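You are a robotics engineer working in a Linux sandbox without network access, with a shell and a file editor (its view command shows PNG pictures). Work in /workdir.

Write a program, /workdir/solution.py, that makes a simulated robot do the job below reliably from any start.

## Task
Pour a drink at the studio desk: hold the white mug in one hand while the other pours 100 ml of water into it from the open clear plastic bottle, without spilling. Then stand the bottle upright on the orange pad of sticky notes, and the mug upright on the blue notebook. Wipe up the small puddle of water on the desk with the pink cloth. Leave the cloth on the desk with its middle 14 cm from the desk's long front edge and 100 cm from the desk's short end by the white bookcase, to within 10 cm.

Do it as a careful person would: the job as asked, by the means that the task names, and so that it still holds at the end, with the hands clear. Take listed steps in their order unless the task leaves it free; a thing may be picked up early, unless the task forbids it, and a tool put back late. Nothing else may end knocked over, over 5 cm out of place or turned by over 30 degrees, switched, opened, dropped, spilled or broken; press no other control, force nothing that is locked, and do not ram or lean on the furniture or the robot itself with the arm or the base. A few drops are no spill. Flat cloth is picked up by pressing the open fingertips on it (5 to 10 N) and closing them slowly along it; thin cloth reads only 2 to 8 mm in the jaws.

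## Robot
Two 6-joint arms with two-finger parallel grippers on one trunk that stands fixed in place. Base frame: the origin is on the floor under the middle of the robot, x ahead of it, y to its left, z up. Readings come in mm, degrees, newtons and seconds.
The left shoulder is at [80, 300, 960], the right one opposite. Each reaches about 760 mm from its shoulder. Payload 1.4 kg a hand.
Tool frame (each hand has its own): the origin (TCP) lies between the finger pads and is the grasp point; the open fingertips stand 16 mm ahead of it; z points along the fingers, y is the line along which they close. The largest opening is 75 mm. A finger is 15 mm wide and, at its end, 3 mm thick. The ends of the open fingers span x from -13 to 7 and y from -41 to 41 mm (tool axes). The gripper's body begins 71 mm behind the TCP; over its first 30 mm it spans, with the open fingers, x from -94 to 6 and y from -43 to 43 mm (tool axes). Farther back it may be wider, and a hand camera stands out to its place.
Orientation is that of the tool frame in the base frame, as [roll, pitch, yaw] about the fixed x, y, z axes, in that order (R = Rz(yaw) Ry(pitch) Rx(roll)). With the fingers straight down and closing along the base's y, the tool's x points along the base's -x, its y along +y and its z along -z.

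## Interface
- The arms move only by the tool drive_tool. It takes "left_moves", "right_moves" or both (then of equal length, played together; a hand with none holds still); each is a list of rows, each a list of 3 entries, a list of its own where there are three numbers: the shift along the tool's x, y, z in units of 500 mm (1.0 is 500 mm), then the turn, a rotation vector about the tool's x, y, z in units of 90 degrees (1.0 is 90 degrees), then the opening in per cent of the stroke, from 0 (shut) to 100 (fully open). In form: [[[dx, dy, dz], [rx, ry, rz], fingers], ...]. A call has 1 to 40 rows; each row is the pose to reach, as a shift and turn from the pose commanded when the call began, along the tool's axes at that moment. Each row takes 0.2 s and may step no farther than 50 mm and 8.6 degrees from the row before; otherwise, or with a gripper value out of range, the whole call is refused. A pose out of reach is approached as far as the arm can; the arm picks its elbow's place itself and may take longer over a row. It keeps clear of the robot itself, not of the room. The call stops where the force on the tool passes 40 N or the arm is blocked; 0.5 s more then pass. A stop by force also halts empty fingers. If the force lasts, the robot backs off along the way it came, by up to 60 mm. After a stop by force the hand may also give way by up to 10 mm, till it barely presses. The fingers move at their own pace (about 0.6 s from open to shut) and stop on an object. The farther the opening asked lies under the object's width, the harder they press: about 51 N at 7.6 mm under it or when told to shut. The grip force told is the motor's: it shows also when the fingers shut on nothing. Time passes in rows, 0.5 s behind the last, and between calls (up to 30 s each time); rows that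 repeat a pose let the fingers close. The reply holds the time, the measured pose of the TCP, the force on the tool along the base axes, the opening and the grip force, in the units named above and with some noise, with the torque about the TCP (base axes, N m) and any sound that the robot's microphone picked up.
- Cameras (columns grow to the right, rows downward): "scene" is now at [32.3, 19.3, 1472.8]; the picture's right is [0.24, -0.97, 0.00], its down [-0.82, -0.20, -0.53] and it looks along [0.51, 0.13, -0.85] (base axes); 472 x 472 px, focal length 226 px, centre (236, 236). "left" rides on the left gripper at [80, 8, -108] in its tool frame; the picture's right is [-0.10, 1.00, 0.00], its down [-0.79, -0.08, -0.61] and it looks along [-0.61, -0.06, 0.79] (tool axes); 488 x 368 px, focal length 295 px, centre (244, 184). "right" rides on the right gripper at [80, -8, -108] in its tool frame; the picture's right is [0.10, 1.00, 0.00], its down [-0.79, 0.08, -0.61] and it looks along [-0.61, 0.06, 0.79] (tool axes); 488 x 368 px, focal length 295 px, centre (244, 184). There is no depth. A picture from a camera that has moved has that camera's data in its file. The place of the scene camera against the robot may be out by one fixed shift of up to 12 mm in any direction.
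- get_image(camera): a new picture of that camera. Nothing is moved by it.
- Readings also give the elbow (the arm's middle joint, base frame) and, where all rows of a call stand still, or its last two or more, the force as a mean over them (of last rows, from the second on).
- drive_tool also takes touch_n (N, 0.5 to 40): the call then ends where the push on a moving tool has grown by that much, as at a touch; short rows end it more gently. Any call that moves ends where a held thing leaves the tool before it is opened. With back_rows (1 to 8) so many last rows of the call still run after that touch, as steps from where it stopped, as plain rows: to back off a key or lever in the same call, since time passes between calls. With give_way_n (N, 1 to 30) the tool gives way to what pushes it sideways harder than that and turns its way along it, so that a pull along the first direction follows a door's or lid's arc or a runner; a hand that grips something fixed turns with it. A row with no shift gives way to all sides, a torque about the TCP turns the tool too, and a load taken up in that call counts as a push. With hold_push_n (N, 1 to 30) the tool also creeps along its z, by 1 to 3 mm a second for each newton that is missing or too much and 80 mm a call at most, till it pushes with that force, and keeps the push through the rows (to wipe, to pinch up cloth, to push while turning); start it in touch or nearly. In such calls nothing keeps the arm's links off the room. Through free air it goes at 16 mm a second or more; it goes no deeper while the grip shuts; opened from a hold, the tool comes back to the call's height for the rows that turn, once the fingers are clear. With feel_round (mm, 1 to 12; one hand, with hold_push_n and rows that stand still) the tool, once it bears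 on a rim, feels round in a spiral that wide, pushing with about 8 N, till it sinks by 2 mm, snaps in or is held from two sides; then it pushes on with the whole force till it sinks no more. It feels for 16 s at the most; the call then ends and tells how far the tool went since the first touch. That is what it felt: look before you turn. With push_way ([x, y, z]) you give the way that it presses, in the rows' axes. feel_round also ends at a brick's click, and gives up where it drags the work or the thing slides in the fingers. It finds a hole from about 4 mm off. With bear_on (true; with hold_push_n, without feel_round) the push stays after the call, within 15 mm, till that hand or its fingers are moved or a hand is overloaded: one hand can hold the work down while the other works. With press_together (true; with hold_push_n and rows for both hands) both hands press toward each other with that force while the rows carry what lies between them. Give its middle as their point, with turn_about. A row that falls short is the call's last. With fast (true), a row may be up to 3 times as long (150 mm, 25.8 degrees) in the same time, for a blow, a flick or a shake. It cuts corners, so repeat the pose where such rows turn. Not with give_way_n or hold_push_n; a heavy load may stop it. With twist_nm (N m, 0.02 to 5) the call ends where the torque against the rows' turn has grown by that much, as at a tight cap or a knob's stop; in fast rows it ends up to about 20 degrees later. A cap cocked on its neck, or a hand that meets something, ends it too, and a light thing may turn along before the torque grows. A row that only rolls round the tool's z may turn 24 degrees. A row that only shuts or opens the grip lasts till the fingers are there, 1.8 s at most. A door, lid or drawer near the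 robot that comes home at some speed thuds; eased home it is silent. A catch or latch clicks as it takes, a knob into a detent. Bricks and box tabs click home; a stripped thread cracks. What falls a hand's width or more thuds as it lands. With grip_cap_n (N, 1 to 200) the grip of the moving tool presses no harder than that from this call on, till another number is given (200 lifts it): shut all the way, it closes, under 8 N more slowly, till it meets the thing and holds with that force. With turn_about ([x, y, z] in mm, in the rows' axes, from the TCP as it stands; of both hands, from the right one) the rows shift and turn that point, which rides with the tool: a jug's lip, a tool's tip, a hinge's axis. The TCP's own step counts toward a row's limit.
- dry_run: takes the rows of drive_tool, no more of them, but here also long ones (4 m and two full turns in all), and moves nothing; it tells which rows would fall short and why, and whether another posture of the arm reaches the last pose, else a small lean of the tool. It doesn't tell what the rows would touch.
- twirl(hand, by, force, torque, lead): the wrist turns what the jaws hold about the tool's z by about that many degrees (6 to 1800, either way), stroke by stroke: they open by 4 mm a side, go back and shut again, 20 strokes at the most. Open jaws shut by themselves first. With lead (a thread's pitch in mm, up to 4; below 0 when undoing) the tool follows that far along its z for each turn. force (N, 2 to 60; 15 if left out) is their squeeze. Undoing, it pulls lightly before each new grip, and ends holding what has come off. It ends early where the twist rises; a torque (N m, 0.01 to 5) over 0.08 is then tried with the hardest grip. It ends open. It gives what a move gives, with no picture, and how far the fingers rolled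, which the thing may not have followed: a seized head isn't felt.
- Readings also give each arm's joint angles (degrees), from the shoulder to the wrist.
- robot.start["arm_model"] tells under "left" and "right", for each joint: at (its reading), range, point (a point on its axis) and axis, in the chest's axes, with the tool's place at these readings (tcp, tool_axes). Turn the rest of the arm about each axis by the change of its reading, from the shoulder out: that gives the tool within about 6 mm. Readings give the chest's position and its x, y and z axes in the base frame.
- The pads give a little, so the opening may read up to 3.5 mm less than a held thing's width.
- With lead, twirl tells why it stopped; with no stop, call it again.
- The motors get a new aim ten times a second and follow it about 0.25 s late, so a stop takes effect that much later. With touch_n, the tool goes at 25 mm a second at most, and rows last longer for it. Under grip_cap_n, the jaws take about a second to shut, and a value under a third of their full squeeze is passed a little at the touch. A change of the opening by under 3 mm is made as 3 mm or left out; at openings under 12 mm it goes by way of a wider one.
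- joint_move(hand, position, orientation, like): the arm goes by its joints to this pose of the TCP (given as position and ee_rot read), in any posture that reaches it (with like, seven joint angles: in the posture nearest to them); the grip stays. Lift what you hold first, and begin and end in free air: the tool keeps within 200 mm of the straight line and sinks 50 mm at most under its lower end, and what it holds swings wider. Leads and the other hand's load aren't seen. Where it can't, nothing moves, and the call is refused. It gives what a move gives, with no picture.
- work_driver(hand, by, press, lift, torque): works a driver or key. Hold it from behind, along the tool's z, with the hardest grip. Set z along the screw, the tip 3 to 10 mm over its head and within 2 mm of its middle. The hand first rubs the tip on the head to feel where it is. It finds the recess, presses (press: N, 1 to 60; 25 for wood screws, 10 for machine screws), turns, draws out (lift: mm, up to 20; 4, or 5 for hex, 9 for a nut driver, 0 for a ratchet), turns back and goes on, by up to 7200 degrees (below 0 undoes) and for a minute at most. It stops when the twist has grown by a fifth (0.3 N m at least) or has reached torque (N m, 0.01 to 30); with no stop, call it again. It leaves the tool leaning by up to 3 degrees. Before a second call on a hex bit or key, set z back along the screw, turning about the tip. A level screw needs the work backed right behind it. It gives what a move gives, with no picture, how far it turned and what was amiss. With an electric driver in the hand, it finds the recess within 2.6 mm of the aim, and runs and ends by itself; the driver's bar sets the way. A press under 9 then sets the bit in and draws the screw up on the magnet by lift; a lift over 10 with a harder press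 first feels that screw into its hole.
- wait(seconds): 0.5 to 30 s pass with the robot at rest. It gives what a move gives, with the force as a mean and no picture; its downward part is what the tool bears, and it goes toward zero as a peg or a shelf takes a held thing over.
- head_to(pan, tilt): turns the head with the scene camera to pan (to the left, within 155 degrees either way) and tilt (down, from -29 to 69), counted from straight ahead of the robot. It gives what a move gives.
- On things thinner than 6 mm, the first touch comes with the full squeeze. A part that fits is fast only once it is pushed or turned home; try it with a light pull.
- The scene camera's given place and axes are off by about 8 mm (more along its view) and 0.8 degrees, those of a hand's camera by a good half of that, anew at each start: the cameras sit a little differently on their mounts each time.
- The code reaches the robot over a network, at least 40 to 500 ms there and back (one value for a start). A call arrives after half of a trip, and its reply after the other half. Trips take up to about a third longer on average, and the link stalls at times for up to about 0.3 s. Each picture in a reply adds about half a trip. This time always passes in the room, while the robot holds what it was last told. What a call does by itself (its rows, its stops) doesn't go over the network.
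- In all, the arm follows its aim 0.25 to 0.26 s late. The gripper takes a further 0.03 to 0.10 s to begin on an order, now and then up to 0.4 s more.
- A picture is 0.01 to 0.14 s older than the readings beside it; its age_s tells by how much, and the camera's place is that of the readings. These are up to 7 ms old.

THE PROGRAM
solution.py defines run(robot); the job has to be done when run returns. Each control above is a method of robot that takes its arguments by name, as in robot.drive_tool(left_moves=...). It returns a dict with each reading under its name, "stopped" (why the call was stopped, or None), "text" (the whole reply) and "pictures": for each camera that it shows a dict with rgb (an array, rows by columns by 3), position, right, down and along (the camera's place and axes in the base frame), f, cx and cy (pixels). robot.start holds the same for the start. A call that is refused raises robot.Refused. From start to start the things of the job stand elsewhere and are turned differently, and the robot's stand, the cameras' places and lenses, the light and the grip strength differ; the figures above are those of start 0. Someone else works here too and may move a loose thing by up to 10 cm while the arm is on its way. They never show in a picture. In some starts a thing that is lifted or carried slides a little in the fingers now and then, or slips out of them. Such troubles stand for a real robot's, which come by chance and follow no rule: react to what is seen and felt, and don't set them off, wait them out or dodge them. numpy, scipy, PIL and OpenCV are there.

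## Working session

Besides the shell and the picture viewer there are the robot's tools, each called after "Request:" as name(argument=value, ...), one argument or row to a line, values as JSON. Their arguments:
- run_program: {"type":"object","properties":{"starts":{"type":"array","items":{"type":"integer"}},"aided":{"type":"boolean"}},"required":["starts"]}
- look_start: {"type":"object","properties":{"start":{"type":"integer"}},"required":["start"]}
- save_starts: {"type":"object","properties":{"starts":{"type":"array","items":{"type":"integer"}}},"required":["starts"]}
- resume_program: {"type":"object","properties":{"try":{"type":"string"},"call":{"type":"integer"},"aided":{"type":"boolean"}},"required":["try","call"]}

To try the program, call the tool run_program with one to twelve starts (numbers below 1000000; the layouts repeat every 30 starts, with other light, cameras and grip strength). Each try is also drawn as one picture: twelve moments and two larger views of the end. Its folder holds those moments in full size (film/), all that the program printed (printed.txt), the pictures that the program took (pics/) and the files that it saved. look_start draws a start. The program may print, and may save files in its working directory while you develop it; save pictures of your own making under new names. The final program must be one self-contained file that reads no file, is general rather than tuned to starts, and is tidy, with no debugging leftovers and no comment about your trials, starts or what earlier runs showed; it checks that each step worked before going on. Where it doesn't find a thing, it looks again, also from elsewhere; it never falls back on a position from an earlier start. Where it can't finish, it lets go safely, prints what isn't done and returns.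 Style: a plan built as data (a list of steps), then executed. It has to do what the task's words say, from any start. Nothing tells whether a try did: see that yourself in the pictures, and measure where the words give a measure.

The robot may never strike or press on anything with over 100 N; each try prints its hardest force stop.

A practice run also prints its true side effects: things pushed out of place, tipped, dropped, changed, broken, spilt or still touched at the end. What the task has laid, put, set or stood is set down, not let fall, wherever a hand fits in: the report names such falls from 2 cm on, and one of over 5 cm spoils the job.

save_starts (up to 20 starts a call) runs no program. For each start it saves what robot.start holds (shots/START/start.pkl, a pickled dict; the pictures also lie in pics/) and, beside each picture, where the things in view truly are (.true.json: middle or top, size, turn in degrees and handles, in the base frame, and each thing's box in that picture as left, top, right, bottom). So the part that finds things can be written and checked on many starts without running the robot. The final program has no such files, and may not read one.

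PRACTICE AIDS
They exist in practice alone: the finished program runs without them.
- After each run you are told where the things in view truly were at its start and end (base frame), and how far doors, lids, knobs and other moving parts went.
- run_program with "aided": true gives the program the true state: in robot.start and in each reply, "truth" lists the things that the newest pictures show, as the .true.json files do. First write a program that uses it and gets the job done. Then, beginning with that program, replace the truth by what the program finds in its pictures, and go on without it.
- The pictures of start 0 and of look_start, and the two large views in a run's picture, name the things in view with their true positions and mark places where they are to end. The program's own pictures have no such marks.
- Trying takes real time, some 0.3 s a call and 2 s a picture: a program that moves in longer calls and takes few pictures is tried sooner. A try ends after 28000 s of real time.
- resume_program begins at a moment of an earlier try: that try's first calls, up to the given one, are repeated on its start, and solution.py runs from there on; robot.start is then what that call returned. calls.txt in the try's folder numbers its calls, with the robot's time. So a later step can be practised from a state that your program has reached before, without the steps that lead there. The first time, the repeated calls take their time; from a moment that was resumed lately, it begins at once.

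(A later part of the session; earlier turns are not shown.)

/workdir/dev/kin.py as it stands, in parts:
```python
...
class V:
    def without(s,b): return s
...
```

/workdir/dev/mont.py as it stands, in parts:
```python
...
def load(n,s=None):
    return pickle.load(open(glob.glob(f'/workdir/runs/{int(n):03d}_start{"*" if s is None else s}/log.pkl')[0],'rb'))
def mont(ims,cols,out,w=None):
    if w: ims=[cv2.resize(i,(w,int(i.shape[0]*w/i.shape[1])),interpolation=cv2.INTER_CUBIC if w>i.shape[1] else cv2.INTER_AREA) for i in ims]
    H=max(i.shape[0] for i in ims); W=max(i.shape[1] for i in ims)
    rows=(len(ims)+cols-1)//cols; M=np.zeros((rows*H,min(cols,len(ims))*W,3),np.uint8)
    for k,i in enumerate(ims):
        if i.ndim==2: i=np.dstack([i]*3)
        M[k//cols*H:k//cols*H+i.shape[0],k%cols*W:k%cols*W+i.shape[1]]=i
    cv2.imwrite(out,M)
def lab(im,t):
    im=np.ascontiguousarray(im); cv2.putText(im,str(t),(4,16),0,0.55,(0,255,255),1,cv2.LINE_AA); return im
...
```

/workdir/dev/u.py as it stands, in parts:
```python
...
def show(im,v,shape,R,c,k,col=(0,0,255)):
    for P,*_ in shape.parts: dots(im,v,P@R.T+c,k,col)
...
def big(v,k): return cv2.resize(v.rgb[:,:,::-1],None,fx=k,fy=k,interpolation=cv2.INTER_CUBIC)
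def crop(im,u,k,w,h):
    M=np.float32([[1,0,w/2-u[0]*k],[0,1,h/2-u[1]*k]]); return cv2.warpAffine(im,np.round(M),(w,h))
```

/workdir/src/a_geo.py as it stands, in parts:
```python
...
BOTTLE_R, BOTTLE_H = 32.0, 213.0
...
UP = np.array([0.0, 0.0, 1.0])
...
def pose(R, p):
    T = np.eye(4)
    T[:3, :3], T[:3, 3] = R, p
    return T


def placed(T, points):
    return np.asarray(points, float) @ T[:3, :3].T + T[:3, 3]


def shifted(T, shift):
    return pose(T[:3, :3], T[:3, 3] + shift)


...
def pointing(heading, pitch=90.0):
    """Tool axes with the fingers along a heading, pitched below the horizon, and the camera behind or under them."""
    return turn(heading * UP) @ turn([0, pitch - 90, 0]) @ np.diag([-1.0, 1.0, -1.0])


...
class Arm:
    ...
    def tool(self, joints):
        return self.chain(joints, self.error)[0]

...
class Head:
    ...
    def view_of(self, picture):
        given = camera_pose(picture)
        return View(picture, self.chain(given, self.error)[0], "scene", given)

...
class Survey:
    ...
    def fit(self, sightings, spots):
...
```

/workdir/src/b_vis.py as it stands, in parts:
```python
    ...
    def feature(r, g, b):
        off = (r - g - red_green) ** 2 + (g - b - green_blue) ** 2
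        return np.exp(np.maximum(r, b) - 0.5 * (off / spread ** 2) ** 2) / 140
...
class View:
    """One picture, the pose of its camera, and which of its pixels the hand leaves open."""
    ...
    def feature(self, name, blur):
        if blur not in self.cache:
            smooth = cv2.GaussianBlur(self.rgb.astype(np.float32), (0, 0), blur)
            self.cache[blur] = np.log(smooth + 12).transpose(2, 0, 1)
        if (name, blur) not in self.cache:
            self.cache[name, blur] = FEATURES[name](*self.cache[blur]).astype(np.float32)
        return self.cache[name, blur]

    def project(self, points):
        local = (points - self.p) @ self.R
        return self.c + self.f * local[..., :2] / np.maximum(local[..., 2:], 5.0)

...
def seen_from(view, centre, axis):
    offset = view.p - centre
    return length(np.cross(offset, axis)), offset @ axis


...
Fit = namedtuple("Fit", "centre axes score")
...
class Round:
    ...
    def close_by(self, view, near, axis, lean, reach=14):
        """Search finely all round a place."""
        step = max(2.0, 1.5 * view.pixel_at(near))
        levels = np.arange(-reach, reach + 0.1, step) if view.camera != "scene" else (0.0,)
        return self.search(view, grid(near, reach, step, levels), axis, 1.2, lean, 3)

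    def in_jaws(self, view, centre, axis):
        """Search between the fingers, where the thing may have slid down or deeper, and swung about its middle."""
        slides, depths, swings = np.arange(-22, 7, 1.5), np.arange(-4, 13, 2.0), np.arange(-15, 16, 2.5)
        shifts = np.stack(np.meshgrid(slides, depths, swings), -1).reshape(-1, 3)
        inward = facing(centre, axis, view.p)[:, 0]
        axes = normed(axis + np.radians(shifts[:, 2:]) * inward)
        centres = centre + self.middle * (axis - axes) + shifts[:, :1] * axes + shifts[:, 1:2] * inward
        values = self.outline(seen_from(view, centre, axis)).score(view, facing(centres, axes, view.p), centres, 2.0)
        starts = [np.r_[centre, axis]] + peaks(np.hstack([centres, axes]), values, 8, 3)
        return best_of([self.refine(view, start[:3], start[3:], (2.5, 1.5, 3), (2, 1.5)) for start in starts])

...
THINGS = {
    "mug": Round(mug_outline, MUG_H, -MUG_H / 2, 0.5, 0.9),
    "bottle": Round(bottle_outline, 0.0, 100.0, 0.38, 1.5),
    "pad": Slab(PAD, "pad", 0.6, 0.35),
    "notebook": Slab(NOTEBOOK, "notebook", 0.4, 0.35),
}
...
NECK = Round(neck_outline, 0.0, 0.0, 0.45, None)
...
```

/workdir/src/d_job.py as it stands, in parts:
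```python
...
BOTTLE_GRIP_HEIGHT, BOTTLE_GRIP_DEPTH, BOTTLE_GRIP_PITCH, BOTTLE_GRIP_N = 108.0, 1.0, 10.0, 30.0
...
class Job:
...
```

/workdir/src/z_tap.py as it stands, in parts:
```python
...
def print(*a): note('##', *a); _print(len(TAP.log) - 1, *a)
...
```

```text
truly, at the end (base frame, mm): mug middle [356.0, 215.0, 815.0], turned 104.0 degrees; water bottle middle [617.0, -190.0, 866.0], turned 5.0 degrees; sticky notes middle [612.0, -189.0, 755.0], turned -64.0 degrees; blue notebook middle [358.0, 196.0, 758.0], turned 107.0 degrees; pink microfibre cloth middle [482.0, 53.0, 767.0], its own corners [[411.0, 105.0, 752.0], [413.0, -8.0, 751.0], [410.0, -3.0, 752.0], [405.0, 15.0, 757.0]], 18% lying open; desk side leaf top [785.0, -233.0, 750.0], turned -45.0 degrees; controller plug middle [308.0, 596.0, 856.0], turned 44.0 degrees; sixteenth encoder knob middle [229.0, 562.0, 828.0], turned to -0.0 degrees (shut -140.0, open 140.0); ratchet screwdriver middle [295.0, 398.0, 768.0], turned -123.0 degrees; bit case lid middle [290.0, 481.0, 763.0], turned to -0.0 degrees (shut 0.0, open 150.0); bit case middle [290.0, 481.0, 756.0], turned -72.0 degrees; knob controller middle [234.0, 618.0, 832.0], turned -46.0 degrees; controller stand middle [242.0, 621.0, 820.0], turned -45.0 degrees; spare lead plug middle [436.0, 575.0, 753.0], turned 58.0 degrees; notebook cover middle [358.0, 197.0, 767.0], turned to -0.0 degrees (shut 0.0, open 178.0); controller cord middle [457.0, 680.0, 778.0]
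truly, parts that move: notebook cover turns from 0 (shut) to 178 (open) degrees: -0 at the start, -0 to -0 on the way, -0 at the end; bit case lid turns from 0 (shut) to 150 (open) degrees: -0 at the start, -0 to -0 on the way, -0 at the end; fifteenth encoder knob turns from -140 (shut) to 140 (open) degrees: -0 at the start, -0 to -0 on the way, -0 at the end; eleventh encoder knob turns from -140 (shut) to 140 (open) degrees: -0 at the start, -0 to -0 on the way, -0 at the end; seventh encoder knob turns from -140 (shut) to 140 (open) degrees: -0 at the start, -0 to -0 on the way, -0 at the end; third encoder knob turns from -140 (shut) to 140 (open) degrees: -0 at the start, -0 to -0 on the way, -0 at the end; fourteenth encoder knob turns from -140 (shut) to 140 (open) degrees: -0 at the start, -0 to -0 on the way, -0 at the end; second encoder knob turns from -140 (shut) to 140 (open) degrees: -0 at the start, -0 to -0 on the way, -0 at the end
219 Done; the mug holds about 101 ml.

start 123: the program ran to its end; ended at 436 s after 261 calls; force stops 0; side effects: none; picture: runs/025_start123/film.png
truly, at the start (base frame, mm): mug middle [518.0, 124.0, 797.0], turned 171.0 degrees; water bottle middle [627.0, -76.0, 856.0], turned 28.0 degrees; sticky notes middle [812.0, -173.0, 755.0], turned 68.0 degrees; blue notebook middle [346.0, 205.0, 758.0], turned -45.0 degrees; pink microfibre cloth middle [516.0, 594.0, 756.0], its own corners [[428.0, 523.0, 752.0], [438.0, 519.0, 754.0], [440.0, 519.0, 757.0], [434.0, 533.0, 763.0]], 28% lying open; desk side leaf top [785.0, -233.0, 750.0], turned -45.0 degrees; notebook cover middle [346.0, 205.0, 767.0], turned to -0.0 degrees (shut 0.0, open 178.0); ratchet screwdriver middle [295.0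, 398.0, 768.0], turned -123.0 degrees; bit case lid middle [290.0, 481.0, 763.0], turned to -0.0 degrees (shut 0.0, open 150.0); bit case middle [290.0, 481.0, 756.0], turned -72.0 degrees; knob controller middle [234.0, 618.0, 832.0], turned -46.0 degrees; controller stand middle [242.0, 621.0, 820.0], turned -45.0 degrees; battery charger middle [771.0, 92.0, 765.0], turned -45.0 degrees
truly, at the end (base frame, mm): mug middle [330.0, 204.0, 815.0], turned 175.0 degrees; water bottle middle [806.0, -172.0, 866.0], turned 16.0 degrees; sticky notes middle [812.0, -173.0, 755.0], turned 68.0 degrees; blue notebook middle [346.0, 205.0, 758.0], turned -45.0 degrees; pink microfibre cloth middle [496.0, 53.0, 767.0], its own corners [[405.0, 17.0, 751.0], [414.0, 11.0, 754.0], [417.0, 7.0, 755.0], [412.0, 33.0, 763.0]], 18% lying open; desk side leaf top [785.0, -233.0, 750.0], turned -45.0 degrees; controller plug middle [308.0, 596.0, 856.0], turned 44.0 degrees; twelfth encoder knob middle [245.0, 577.0, 842.0], turned to -0.0 degrees (shut -140.0, open 140.0); bit case lid middle [290.0, 481.0, 763.0], turned to -0.0 degrees (shut 0.0, open 150.0); ratchet screwdriver middle [295.0, 398.0, 768.0], turned -123.0 degrees; bit case middle [290.0, 481.0, 756.0], turned -72.0 degrees; knob controller middle [234.0, 618.0, 832.0], turned -46.0 degrees; controller stand middle [242.0, 621.0, 820.0], turned -45.0 degrees; spare lead plug middle [435.0, 578.0, 753.0], turned 61.0 degrees; notebook cover middle [346.0, 205.0, 767.0], turned to -0.0 degrees (shut 0.0, open 178.0)
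truly, parts that move: notebook cover turns from 0 (shut) to 178 (open) degrees: -0 at the start, -0 to -0 on the way, -0 at the end; bit case lid turns from 0 (shut) to 150 (open) degrees: -0 at the start, -0 to -0 on the way, -0 at the end; backslash key slides from 0 (shut) to 1 (open) mm: -0 at the start, -0 to -0 on the way, -0 at the end; right key slides from 0 (shut) to 1 (open) mm: -0 at the start, -0 to -0 on the way, -0 at the end; delete key slides from 0 (shut) to 1 (open) mm: -0 at the start, -0 to -0 on the way, -0 at the end; charger switch slides from 0 (shut) to 10 (open) mm: 0 at the start, 0 to 0 on the way, 0 at the end; fourth encoder knob turns from -140 (shut) to 140 (open) degrees: -0 at the start, -0 to -0 on the way, -0 at the end; eighth encoder knob turns from -140 (shut) to 140 (open) degrees: -0 at the start, -0 to -0 on the way, -0 at the end
61 pour 100 ml into the mug: the bottle's neck is not seen over the mug
70 pour 100 ml into the mug: the bottle's neck is not seen over the mug
80 pour 100 ml into the mug: the bottle's neck is not seen over the mug
91 pour 100 ml into the mug: the bottle's neck is not seen over the mug
261 Done; the mug holds about 100 ml.

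start 149: the program ran to its end; ended at 392 s after 229 calls; force stops 0; side effects: none; picture: runs/025_start149/film.png
truly, at the start (base frame, mm): mug middle [517.0, 69.0, 797.0], turned 3.0 degrees; water bottle middle [581.0, -98.0, 856.0], turned 133.0 degrees; sticky notes middle [705.0, -121.0, 755.0], turned -11.0 degrees; blue notebook middle [312.0, 219.0, 758.0], turned -116.0 degrees; pink microfibre cloth middle [481.0, 629.0, 756.0], its own corners [[393.0, 558.0, 752.0], [403.0, 554.0, 754.0], [404.0, 554.0, 757.0], [399.0, 569.0, 763.0]], 28% lying open; desk side leaf top [750.0, -198.0, 750.0], turned -45.0 degrees; notebook cover middle [312.0, 218.0, 767.0], turned to -0.0 degrees (shut 0.0, open 178.0); ratchet screwdriver middle [259.0, 434.0, 768.0], turned -123.0 degrees; battery charger middle [735.0, 127.0, 765.0], turned -45.0 degrees; knob controller middle [199.0, 654.0, 832.0], turned -46.0 degrees; controller stand middle [207.0, 656.0, 820.0], turned -45.0 degrees; marker pen middle [792.0, 297.0, 759.0], turned 43.0 degrees; lid middle [693.0, 28.0, 756.0], turned -45.0 degrees
truly, at the end (base frame, mm): mug middle [309.0, 205.0, 815.0], turned -92.0 degrees; water bottle middle [700.0, -124.0, 866.0], turned 127.0 degrees; sticky notes middle [705.0, -121.0, 755.0], turned -11.0 degrees; blue notebook middle [312.0, 219.0, 758.0], turned -116.0 degrees; pink microfibre cloth middle [479.0, 69.0, 768.0], its own corners [[416.0, 84.0, 751.0], [388.0, 78.0, 751.0], [386.0, 72.0, 754.0], [392.0, 88.0, 763.0]], 18% lying open; desk side leaf top [750.0, -198.0, 750.0], turned -45.0 degrees; ratchet screwdriver middle [259.0, 434.0, 768.0], turned -123.0 degrees; bit case lid middle [255.0, 516.0, 763.0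], turned to -0.0 degrees (shut 0.0, open 150.0); bit case middle [255.0, 516.0, 756.0], turned -72.0 degrees; notebook cover middle [312.0, 218.0, 767.0], turned to -0.0 degrees (shut 0.0, open 178.0); knob controller middle [199.0, 654.0, 832.0], turned -46.0 degrees; hub plug middle [151.0, 766.0, 864.0], turned 45.0 degrees
truly, parts that move: notebook cover turns from 0 (shut) to 178 (open) degrees: -0 at the start, -0 to -0 on the way, -0 at the end; bit case lid turns from 0 (shut) to 150 (open) degrees: -0 at the start, -0 to -0 on the way, -0 at the end; charger switch slides from 0 (shut) to 10 (open) mm: 0 at the start, 0 to 0 on the way, 0 at the end; tape record key slides from 0 (shut) to 4 (open) mm: -0 at the start, -0 to -0 on the way, -0 at the end; tape play key slides from 0 (shut) to 4 (open) mm: -0 at the start, -0 to -0 on the way, -0 at the end; tape rewind key slides from 0 (shut) to 4 (open) mm: -0 at the start, -0 to -0 on the way, -0 at the end; cassette lid turns from 0 (shut) to 100 (open) degrees: -0 at the start, -0 to -0 on the way, -0 at the end; delete key slides from 0 (shut) to 1 (open) mm: -0 at the start, -0 to -0 on the way, -0 at the end
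4 look over the desk: the pad was not found
8 look over the desk: the pad was not found
229 Done; the mug holds about 98 ml.
```

```bash
cd /workdir; grep -vE "held mug|level|POUR | neck 0\.[6-9]" runs/025_start146/notes.txt | sed -n '1,4p;15,110p' | cut -c1-130
```

```text
4 mug scene 0.87 [-1.2 -0.2  2.7] [359.4  59.3] NEW
4 bottle scene 0.55 [ 0.   0.  -0.1] [586.5  67.9] NEW
4 pad scene 0.82 [ 130.  -108.2    1. ]
4 notebook scene 0.72 [-261.8  225.2    2.2]
19 mug left 0.83 [-14.1   5.    0.9] [366.9  68.7] 
19 bottle left 0.73 [ 0.7  7.5 -7.9] [593.2  75.4] 
19 mug left 1.08 [0.2 3.9 6.5] [367.1  66. ] 
19 bottle left 0.55 [ 4.7 -1.8 -5.9] [592.9  73.6] 
19 mug left 0.98 [0.6 1.5 2.5] [367.4  66.7] 
19 bottle left 0.42 [13.1 -6.1 -9.7] [592.8  74. ] 
19 LEARN left [ 5.2 -8.2 -2.8] 0.59 [  0.1  -0.5   0.1  -2.9   2.2  -3.1 -11.6  -7.8  -6. ]
21 mug left 0.97 [-0.3  1.1  1.8] [367.7  67.4] 
21 GRASP 102.92 90 50
25 mug left 0.97 [-0.4  0.   0.3] [367.2  67.5] 
27 mug left 0.94 [ 0.4  0.6 -0.5] [367.1  67.8] 
29 at [-2.9  0.2 -1. ] 0.84 [ 0.1 -1.5 -1.4]
37 bottle right 0.72 [ 2.4  2.2 -4.8] [591.8  74.8] 
37 pad right 0.88 [-4.7  0.5  3.1]
39 bottle right 0.81 [13.3  3.9 -0.3] [591.9  75.1] 
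41 bottle right 0.68 [9.  2.5 2.2] [591.9  75.8] 
44 bottle right 0.7 [2.3 1.  1. ] [592.   76.1] 
46 at [0.9 0.9 0.9] 0.51 [5.4 3.5 1.7] 
48 held bottle 0.44 [102.    1.5  23.6] 2.61 60.4 
49 !! drive_tool stopped in row 10 (right hand): the held thing left the tool; the commanded pose is now the measured one None
49 ## pour 100 ml into the mug: the right arm stopped: stopped in row 10 (right hand): the held thing left the tool; the commanded
58 bottle right 0.74 [ 4.5  3.4 -5.8] [587.1  75.1] NEW
58 pad right 0.86 [-3.4  0.7  1.3]
60 bottle right 0.82 [5.3 3.  0.1] [590.2  76.6] 
62 bottle right 0.69 [ 1.9 -0.5  1.7] [591.4  76.7] 
65 bottle right 0.69 [-0.2  0.3  0.5] [591.2  76.7] 
67 at [ 1.6 -0.5  1.5] 0.5 [5.8 1.6 1.3] 
69 held bottle 0.46 [105.4   1.1  19.3] 1.85 59.7 
73 held bottle 0.21 [103.4  -0.8   5.1] 9.65 54.0 
76 held bottle 0.28 [97.3 -0.1 21.2] 1.23 54.0 
76 SEAT [ 1.2  0.  -0.7]
84 neck 0.38 [ 36.6 -23.4 -24.7] 68.3 
84 ## pour 100 ml into the mug: the bottle's neck is not seen over the mug
89 held bottle 0.22 [104.9  -0.    3.5] 9.45 54.0 
89 SEAT [ 1.2  0.  -0.7]
96 neck 0.42 [ 38.6 -23.5 -26. ] 68.12 
96 ## pour 100 ml into the mug: the bottle's neck is not seen over the mug
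101 held bottle 0.21 [102.7   1.3   5.4] 7.91 53.6 
101 SEAT [ 1.2  0.  -0.7]
109 neck 0.43 [ 40.4 -21.5 -25.8] 68.08 
109 ## pour 100 ml into the mug: the bottle's neck is not seen over the mug
114 held bottle 0.17 [108.2   1.1  -7.6] 8.51 53.2 
114 SEAT [ 1.2  0.  -0.7]
121 neck 0.47 [ 43.8 -22.3 -26.6] 68.11 
124 neck 0.5 [ 47.8 -23.5 -28.3] 68.1 
127 neck 0.52 [ 43.6 -19.4 -22.9] 69.89 
130 neck 0.53 [ 55.5 -23.1 -26.7] 71.97 
133 neck 0.54 [ 52.  -22.3 -26.3] 72.02 
136 neck 0.53 [ 53.1 -22.7 -24.8] 73.59 
139 neck 0.52 [ 54.  -23.  -23.7] 75.05 
142 neck 0.54 [ 49.6 -21.9 -20. ] 76.5 
145 neck 0.49 [ 54.2 -22.2 -22. ] 78.11 
148 neck 0.5 [ 44.9 -20.4 -14.9] 79.3 
157 neck 0.55 [ 45.5 -20.6 -11.8] 83.11 
160 neck 0.59 [ 44.8 -20.9 -10.9] 84.12 
163 neck 0.58 [ 45.  -21.2 -10.2] 85.18 
178 neck 0.59 [ 42.7 -19.4  -5.8] 90.05 
223 pad scene 0.27 [-26.7 110.2   0.3]
226 POURED 100.06
232 held bottle 0.16 [127.5   0.6  -5.4] 14.05 52.4 
233 pad scene 0.18 [-24.4 104.   -0.5]
238 down bottle [ 7.2  2.8 29.8] [-2.4, -1.3, 3.3]
244 bottle right 0.65 [ 15.1   5.8 -15.7] [666.1 -89.7] NEW
244 pad right 0.74 [ 47.2 -27.3   0.6]
244 STOOD bottle 42.22
244 ## stand the bottle on the pad: the bottle does not stand well on the pad
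248 bottle right 0.64 [ 10.3   3.5 -16. ] [671.1 -88.3] 
248 pad right 0.72 [ 1.7 -0.8  0. ]
250 bottle right 0.84 [  8.5   1.7 -11.6] [673.3 -88.2] 
252 bottle right 0.74 [ 3.9  0.7 -9.6] [674.7 -87.9] 
254 bottle right 0.73 [  3.7  -1.1 -10.5] [676.1 -88.3] 
256 at [ 1.  -1.4  2.1] 0.16 [-1.  -4.1  2.9] 
256 ## stand the bottle on the pad: the bottle is not between the fingers
262 bottle right 0.65 [  6.2   0.9 -16.2] [676.4 -88.5] 
262 pad right 0.73 [ 0.1 -3.   1.9]
264 bottle right 0.84 [  3.7   1.6 -10.9] [676.6 -88.4] 
266 bottle right 0.7 [ 0.6  1.1 -9.8] [676.6 -88.3] 
269 bottle right 0.77 [  1.3   1.  -10.1] [676.8 -88.1] 
271 at [ 0.8 -0.4  2.9] 0.18 [-1.4 -4.3  2.8] 
271 ## stand the bottle on the pad: the bottle is not between the fingers
277 bottle right 0.63 [  5.6   4.  -15.2] [677.1 -87.9] 
277 pad right 0.72 [ 1.3 -0.2  0.6]
279 bottle right 0.84 [  4.    1.6 -11. ] [677.1 -87.9] 
281 bottle right 0.68 [ -0.8   0.3 -10. ] [677.  -87.9] 
283 bottle right 0.77 [  1.7   1.  -10.2] [677.1 -87.8] 
285 at [-0.3  0.6  1. ] 0.17 [-0.9 -2.1  1.4] 
285 ## stand the bottle on the pad: the bottle is not between the fingers
291 bottle right 0.65 [  6.2   2.1 -14.7] [677.5 -87.8] 
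291 pad right 0.75 [ 1.2 -2.3  1.6]
293 bottle right 0.85 [  2.2   0.4 -11. ] [677.5 -87.8] 
295 bottle right 0.68 [-0.8 -1.1 -9.7] [677.5 -87.9] 
298 bottle right 0.77 [  0.8  -1.3 -10.5] [677.5 -88. ] 
300 at [ 0.8 -0.7 -0.7] 0.16 [-2.7 -2.9 -1.2] 
300 ## stand the bottle on the pad: the bottle is not between the fingers
306 bottle right 0.66 [  5.9   3.  -14.9] [677.7 -88. ] 
306 pad right 0.73 [ 1.3 -1.5  0.9]
```

```bash
cd /workdir && grep -vE "held mug|level|POUR " runs/025_start123/notes.txt | sed -n '22,62p' | cut -c1-120; head -12 runs/025_start149/notes.txt | cut -c1-100
```

```text
21 mug left 1.06 [-1.5 -0.3  3.6] [536.6 116.4] 
21 GRASP 118.93 90 170
26 mug left 0.95 [1.4 2.9 1.6] [535.9 116.9] 
30 mug left 0.93 [1.6 3.7 0.6] [535.5 117.4] 
32 at [ 1.1  1.1 -4. ] 0.86 [ 0.9  2.9 -0.6]
41 bottle right 0.69 [ 3.8  2.4 -7.1] [619.6 -75.4] 
41 pad right 0.8 [-4.5  0.8  2.5]
43 bottle right 0.77 [ 9.7  2.2 -4.4] [621.3 -74.9] 
45 bottle right 0.67 [ 6.6  1.5 -1.2] [622.6 -74.5] 
47 bottle right 0.71 [ 2.4  0.  -0.9] [622.9 -74.3] 
49 at [ 2.3 -1.   1.8] 0.52 [-0.6 -1.2 -1.6] 
51 held bottle 0.46 [104.    1.4  21.2] 1.18 60.0 
53 held bottle 0.48 [102.1   2.3  24.5] 1.82 60.0 
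55 held bottle 0.43 [105.5   1.3  17.9] 1.4 60.0 
55 SEAT [-1.8  0.1  0. ]
61 neck 0.41 [11.1 -9.9 -8.9] 68.08 
61 ## pour 100 ml into the mug: the bottle's neck is not seen over the mug
64 held bottle 0.44 [106.3   1.   16.6] 2.2 60.0 
64 SEAT [-1.8  0.1  0. ]
70 neck 0.44 [ 16.5 -10.5 -10.5] 68.13 
70 ## pour 100 ml into the mug: the bottle's neck is not seen over the mug
73 held bottle 0.45 [106.7   1.   15.9] 2.45 60.0 
73 SEAT [-1.8  0.1  0. ]
80 neck 0.41 [ 8.4 -8.2 -6.1] 68.02 
80 ## pour 100 ml into the mug: the bottle's neck is not seen over the mug
83 held bottle 0.45 [106.7   1.1  15.9] 2.38 60.0 
83 SEAT [-1.8  0.1  0. ]
91 neck 0.43 [ 9.7 -9.2 -7.5] 68.09 
91 ## pour 100 ml into the mug: the bottle's neck is not seen over the mug
95 held bottle 0.43 [105.6   1.3  18.2] 1.41 60.0 
95 SEAT [-1.8  0.1  0. ]
103 neck 0.47 [ 3.2 -4.1 -2.9] 68.1 
106 neck 0.47 [ 1.4 -5.8 -3.2] 68.18 
111 neck 0.53 [ 9.5 -6.5 -4.9] 70.23 
116 neck 0.56 [ 9.3 -4.4 -5.8] 72.07 
119 neck 0.48 [ 7.1 -5.3 -4.2] 71.83 
122 neck 0.47 [ 5.8 -4.7 -3.5] 73.35 
125 neck 0.48 [ 6.4 -4.4 -3.5] 75.36 
128 neck 0.51 [ 5.6 -4.6 -4.1] 76.72 
131 neck 0.49 [ 5.2 -4.2 -3.2] 77.8 
134 neck 0.48 [ 4.3 -3.4 -2.3] 79.28 
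4 mug scene 0.83 [-0.9 -0.1  1.3] [493.9  66.1] NEW
4 bottle scene 0.62 [ 1.6 -0.3 -2.3] [570.6 -97.2] NEW
4 pad scene 0.24 [ 171.2 -128.8   -0.6]
4 ## look over the desk: the pad was not found
8 mug scene 0.78 [-0.7  1.1  1.9] [495.2  65.7] 
8 bottle scene 0.63 [ 1.1 -0.9 -1.4] [570.5 -98.3] 
8 pad scene 0.34 [ 151.6 -130.9   -0.1]
8 ## look over the desk: the pad was not found
12 mug scene 0.78 [-2.2 -0.9  1.4] [495.5  65.3] 
12 bottle scene 0.67 [ 0.1  0.6 -0.7] [571. -99.] 
12 pad scene 0.36 [ 146.  -117.3    0.3]
12 notebook scene 0.74 [-255.2  217.     2. ]
```

```bash
cd /workdir && cat > /tmp/a.py <<'E'
exec(open('/workdir/dev/u.py').read())
L=load(25,146); ims=[]
for i in (67,69,73,76,114,232):
    p=L[i][2]['pictures']['right']; ims.append(lab(p['rgb'][:,:,::-1].copy(),f'146 {i}'))
ims.append(lab(L[84][2]['pictures']['left']['rgb'][:,:,::-1].copy(),'146 84'))
L=load(25,123)
ims.append(lab(L[61][2]['pictures']['left']['rgb'][:,:,::-1].copy(),'123 61'))
L=load(25,149)
ims.append(lab(L[4][2]['pictures']['scene']['rgb'][100:468,:,::-1].copy(),'149 4'))
mont(ims,3,'v/m.png')
L=load(25,146)
for i in range(68,77): print(i,L[i][0],L[i][2].get('right_width'),L[i][2].get('right_grip_force'),L[i][2].get('right_position'),L[i][2].get('right_ft_force'),L[i][2].get('sounds'))
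E
python3 /tmp/a.py
```

```text
68 drive_tool 59.7 28.6 [593.6, 80.9, 875.8] [-2.4, -1.4, 1.0] None
69 get_image None None None None None
70 drive_tool 54.3 29.0 [595.6, 80.1, 917.0] [-1.5, -0.6, -5.7] None
71 drive_tool 54.0 28.3 [594.9, 81.3, 916.7] [4.0, 3.1, -4.1] None
72 drive_tool 54.0 28.2 [593.6, 81.9, 916.8] [4.8, 3.8, -4.1] None
73 get_image None None None None None
74 drive_tool 54.0 27.2 [572.1, -52.5, 914.1] [5.1, 3.1, -2.4] None
75 drive_tool 54.0 27.1 [573.4, -55.5, 913.2] [-2.1, -0.3, 0.4] None
76 get_image None None None None None
```

View /workdir/v/m.png

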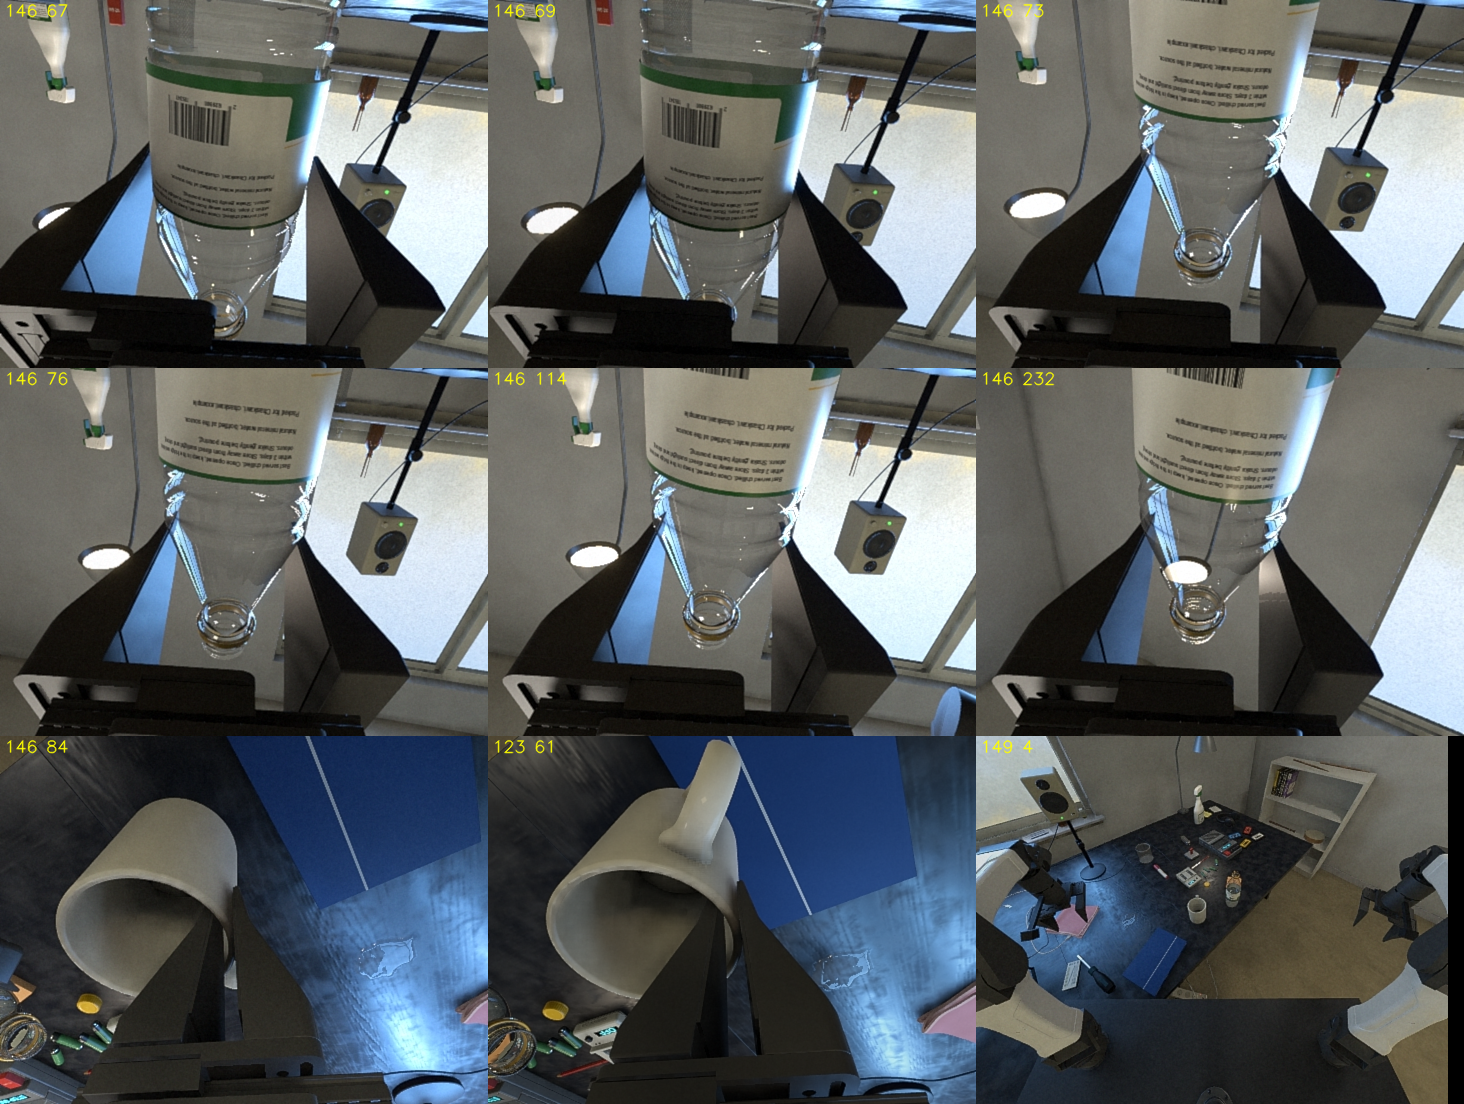

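```bash
cd /workdir
cat > dev/neck.py <<'E'
exec(open('/workdir/dev/u.py').read())
import os
from multiprocessing import Pool
def one(d):
    L=pickle.load(open(d+'/log.pkl','rb')); N=[n for n in pickle.load(open(d+'/notes.pkl','rb')) if n[1]=='neck']
    out=[]
    for i,_,k in N[:2]+N[-1:]:
        p=L[i][2]['pictures']['left']; v=View(p,k['T'],'left',None); fit=Fit(*k['fit']); ax=fit.axes[:,2]
        true=NECK.close_by(v,fit.centre,ax,2,12).score
        w=v.without([fit.centre+20*np.vstack([np.eye(3),-np.eye(3)])])
        false=NECK.close_by(w,fit.centre,ax,2,42).score
        out.append((round(fit.score,2),round(true,2),round(false,2)))
    return d[-12:],out
if __name__=='__main__':
    ds=[os.path.dirname(d) for d in sorted(glob.glob('/workdir/runs/0*/notes.pkl')) if int(d.split('/')[-2][:3]) in (16,17,24,25) or int(d.split('/')[-2][:3])>25]
    with Pool(os.cpu_count()) as P:
        for d,o in P.imap(one,ds): print(d,*o)
E
nproc; time OMP_NUM_THREADS=1 python3 dev/neck.py
```

```text
2
/016_start21 (0.65, 0.66, 0.37) (0.69, 0.69, 0.38) (0.7, 0.7, 0.4)
s/016_start3 (0.66, 0.66, 0.42) (0.68, 0.68, 0.43) (0.77, 0.77, 0.46)
s/016_start7 (0.65, 0.65, 0.39) (0.68, 0.68, 0.42) (0.77, 0.77, 0.5)
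s/016_start8 (0.63, 0.63, 0.37) (0.65, 0.65, 0.39) (0.74, 0.74, 0.44)
/017_start18 (0.49, 0.49, 0.3) (0.51, 0.51, 0.31) (0.7, 0.7, 0.49)
/017_start22 (0.71, 0.71, 0.44) (0.74, 0.74, 0.37) (0.74, 0.74, 0.46)
/017_start23 (0.62, 0.62, 0.32) (0.64, 0.64, 0.32) (0.75, 0.75, 0.39)
/017_start25 (0.68, 0.68, 0.32) (0.67, 0.67, 0.32) (0.68, 0.68, 0.37)
/017_start26 (0.69, 0.7, 0.34) (0.7, 0.7, 0.32) (0.76, 0.76, 0.45)
s/017_start4 (0.61, 0.61, 0.39) (0.64, 0.64, 0.4) (0.74, 0.74, 0.38)
s/017_start6 (0.72, 0.72, 0.42) (0.73, 0.73, 0.47) (0.75, 0.75, 0.47)
s/017_start9 (0.52, 0.52, 0.37) (0.62, 0.62, 0.4) (0.73, 0.73, 0.44)
024_start110 (0.7, 0.71, 0.39) (0.69, 0.69, 0.43) (0.72, 0.72, 0.43)
025_start123 (0.41, 0.43, 0.33) (0.44, 0.45, 0.35) (0.7, 0.7, 0.48)
025_start125 (0.6, 0.61, 0.39) (0.64, 0.64, 0.36) (0.67, 0.68, 0.4)
025_start128 (0.64, 0.65, 0.39) (0.65, 0.65, 0.41) (0.73, 0.74, 0.47)
025_start129 (0.67, 0.67, 0.37) (0.67, 0.67, 0.41) (0.72, 0.73, 0.43)
025_start131 (0.6, 0.6, 0.34) (0.61, 0.61, 0.34) (0.69, 0.69, 0.4)
025_start133 (0.76, 0.76, 0.34) (0.77, 0.78, 0.37) (0.75, 0.75, 0.43)
025_start140 (0.63, 0.64, 0.39) (0.67, 0.67, 0.4) (0.75, 0.75, 0.45)
025_start142 (0.49, 0.49, 0.32) (0.54, 0.54, 0.35) (0.64, 0.65, 0.42)
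025_start143 (0.5, 0.51, 0.39) (0.52, 0.53, 0.35) (0.66, 0.66, 0.42)
025_start145 (0.73, 0.73, 0.31) (0.74, 0.74, 0.34) (0.73, 0.73, 0.36)
025_start146 (0.38, 0.38, 0.32) (0.42, 0.42, 0.34) (0.64, 0.65, 0.4)
025_start149 (0.72, 0.72, 0.33) (0.73, 0.73, 0.35) (0.76, 0.76, 0.41)
real	0m46.466s
user	1m19.142s
sys	0m9.835s
```

```bash
cd /workdir && cat > dev/jaws.py <<'E'
exec(open('/workdir/dev/u.py').read())
import os
from multiprocessing import Pool
class R0:
    def __init__(s,st): s.start=st
def one(d):
    L=pickle.load(open(d+'/log.pkl','rb')); N=pickle.load(open(d+'/notes.pkl','rb')); txt=open(d+'/notes.txt').read().splitlines()
    job=Job(R0(L[0][2])); h=job.right
    sh=[np.array(l.split('[')[1].split(']')[0].split(),float) for l in txt if ' LEARN right' in l][-1]; h.mount=shifted(h.given_mount,-sh)
    out=[]; R=pointing(0,BOTTLE_GRIP_PITCH); held=np.linalg.inv(pose(R,BOTTLE_GRIP_HEIGHT*UP+R[:,2]))
    for l in txt:
        if ' held bottle' not in l: continue
        i=int(l.split()[0]); job.link.reply=[r for n,kw,r in L[:i] if 'right_width' in r][-1]
        v=h.view_of(L[i][2]['pictures']['right']); T=h.arm.tool(v.reading)@held
        f=THINGS['bottle'].in_jaws(v,T[:3,3],T[:3,2])
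        neck=placed(np.linalg.inv(T),f.centre+BOTTLE_H*f.axes[:,2])-BOTTLE_H*UP
        out.append(f"{float(l.split()[3]):.2f}>{f.score:.2f}({neck[0]:.0f},{neck[2]:.0f};{h.width:.0f})")
    return d[-12:],out
if __name__=='__main__':
    ds=[os.path.dirname(d) for d in sorted(glob.glob('/workdir/runs/0*/notes.pkl')) if int(d.split('/')[-2][:3]) in eval(sys.argv[1])]
    with Pool(os.cpu_count()) as P:
        for d,o in P.imap(one,ds): print(d,*o)
E
sed -i 's/slides, depths, swings = np.arange(-22, 7, 1.5)/slides, depths, swings = np.arange(-55, 7, 1.5)/' src/b_vis.py; time OMP_NUM_THREADS=1 python3 dev/jaws.py '(17,25)'
```

```text
/017_start18 0.54>0.54(-2,2;60) 0.54>0.54(-2,2;60) 0.46>0.46(-1,1;60) 0.51>0.51(-2,2;60)
/017_start22 0.55>0.55(0,3;59) 0.55>0.55(0,3;59) 0.51>0.51(0,3;59) 0.52>0.52(1,2;59)
/017_start23 0.45>0.45(1,3;59) 0.46>0.46(0,3;59) 0.38>0.37(3,2;59) 0.40>0.40(3,3;59)
/017_start25 0.55>0.55(-1,1;60) 0.56>0.56(-2,1;60) 0.50>0.50(0,-0;60) 0.54>0.54(-1,0;60)
/017_start26 0.55>0.55(-1,-1;60) 0.54>0.54(-1,-1;60) 0.54>0.54(-1,-1;60) 0.51>0.51(-4,0;60)
s/017_start4 0.57>0.57(-4,1;60) 0.61>0.61(-4,-1;61) 0.62>0.62(-3,-2;61) 0.55>0.55(-4,-1;61) 0.57>0.57(-18,-4;58)
s/017_start6 0.44>0.44(2,1;60) 0.46>0.46(2,1;60) 0.43>0.43(3,1;60) 0.49>0.49(1,2;60)
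s/017_start9 0.53>0.53(-0,4;59) 0.55>0.55(1,3;59) 0.55>0.54(-0,1;59) 0.56>0.56(-2,2;59) 0.48>0.48(-1,2;59) 0.58>0.58(-2,2;59)
025_start123 0.46>0.46(0,2;60) 0.48>0.48(-0,2;60) 0.43>0.43(1,1;60) 0.44>0.44(3,0;60) 0.45>0.45(4,-0;60) 0.45>0.45(3,-0;60) 0.43>0.43(2,0;60) 0.47>0.47(-2,2;60)
025_start125 0.46>0.46(-1,-2;60) 0.46>0.46(-1,-2;60) 0.43>0.43(4,-4;60) 0.44>0.44(-1,-2;60)
025_start128 0.53>0.53(1,-1;60) 0.53>0.53(1,-1;60) 0.44>0.44(1,-0;60) 0.48>0.48(1,-1;60)
025_start129 0.53>0.53(2,1;59) 0.55>0.55(1,1;59) 0.49>0.49(2,1;59) 0.54>0.54(2,1;59)
025_start131 0.49>0.49(1,-0;61) 0.50>0.50(2,-1;61) 0.51>0.51(1,-0;61) 0.55>0.55(-6,-1;60)
025_start133 0.54>0.54(1,2;60) 0.54>0.53(1,2;60) 0.48>0.48(1,2;60) 0.47>0.47(-3,2;59)
025_start140 0.53>0.53(2,2;60) 0.53>0.53(2,2;60) 0.52>0.53(3,1;60) 0.62>0.62(1,2;60)
025_start142 0.54>0.54(0,1;59) 0.54>0.54(-0,1;59) 0.53>0.53(2,0;59) 0.58>0.58(-10,-4;59)
025_start143 0.53>0.53(-1,2;59) 0.54>0.54(-1,2;59) 0.47>0.47(-0,1;59) 0.49>0.49(-2,2;59)
025_start145 0.58>0.58(-2,1;60) 0.61>0.61(-1,1;60) 0.56>0.56(-2,1;60) 0.58>0.58(-2,1;60)
025_start146 0.44>0.44(-2,3;60) 0.46>0.46(-3,1;60) 0.21>0.49(11,-38;54) 0.28>0.50(8,-39;54) 0.22>0.53(10,-39;54) 0.21>0.54(12,-39;54) 0.17>0.32(2,-32;53) 0.16>0.28(0,-34;52)
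025_start149 0.57>0.57(-3,-0;60) 0.59>0.59(-3,-0;60) 0.54>0.54(-2,-1;60) 0.59>0.59(-4,-1;60)
real	0m27.380s
user	0m51.422s
sys	0m1.964s
```

```bash
cd /workdir && cat > /tmp/a.py <<'E'
exec(open('/workdir/dev/u.py').read())
ims=[];fs=[]
for run,s,idx in ((25,123,0),(25,123,9),(25,146,0),(25,142,0),(25,133,0)):
    L=load(run,s); N=[n for n in pickle.load(open(f'runs/{run:03d}_start{s}/notes.pkl','rb')) if n[1]=='neck']
    i,_,k=N[idx]; v=View(L[i][2]['pictures']['left'],k['T'],'left',None); fit=Fit(*k['fit']); u=v.project(fit.centre)
    im=big(v,3); im=np.clip(im*1.6,0,255).astype(np.uint8)
    ims.append(lab(crop(im,u,3,280,280),f'{s} {i} {fit.score:.2f}'))
    f=cv2.resize(np.clip(v.feature('orange',0.7)*200+100,0,255).astype(np.uint8),None,fx=3,fy=3,interpolation=cv2.INTER_CUBIC); f=np.dstack([f]*3).copy()
    show(f,v,NECK.outline(seen_from(v,fit.centre,fit.axes[:,2])),fit.axes,fit.centre,3)
    fs.append(crop(f,u,3,280,280))
mont(ims+fs,5,'v/m.png')
E
python3 /tmp/a.py
```

```text
(no output)
```

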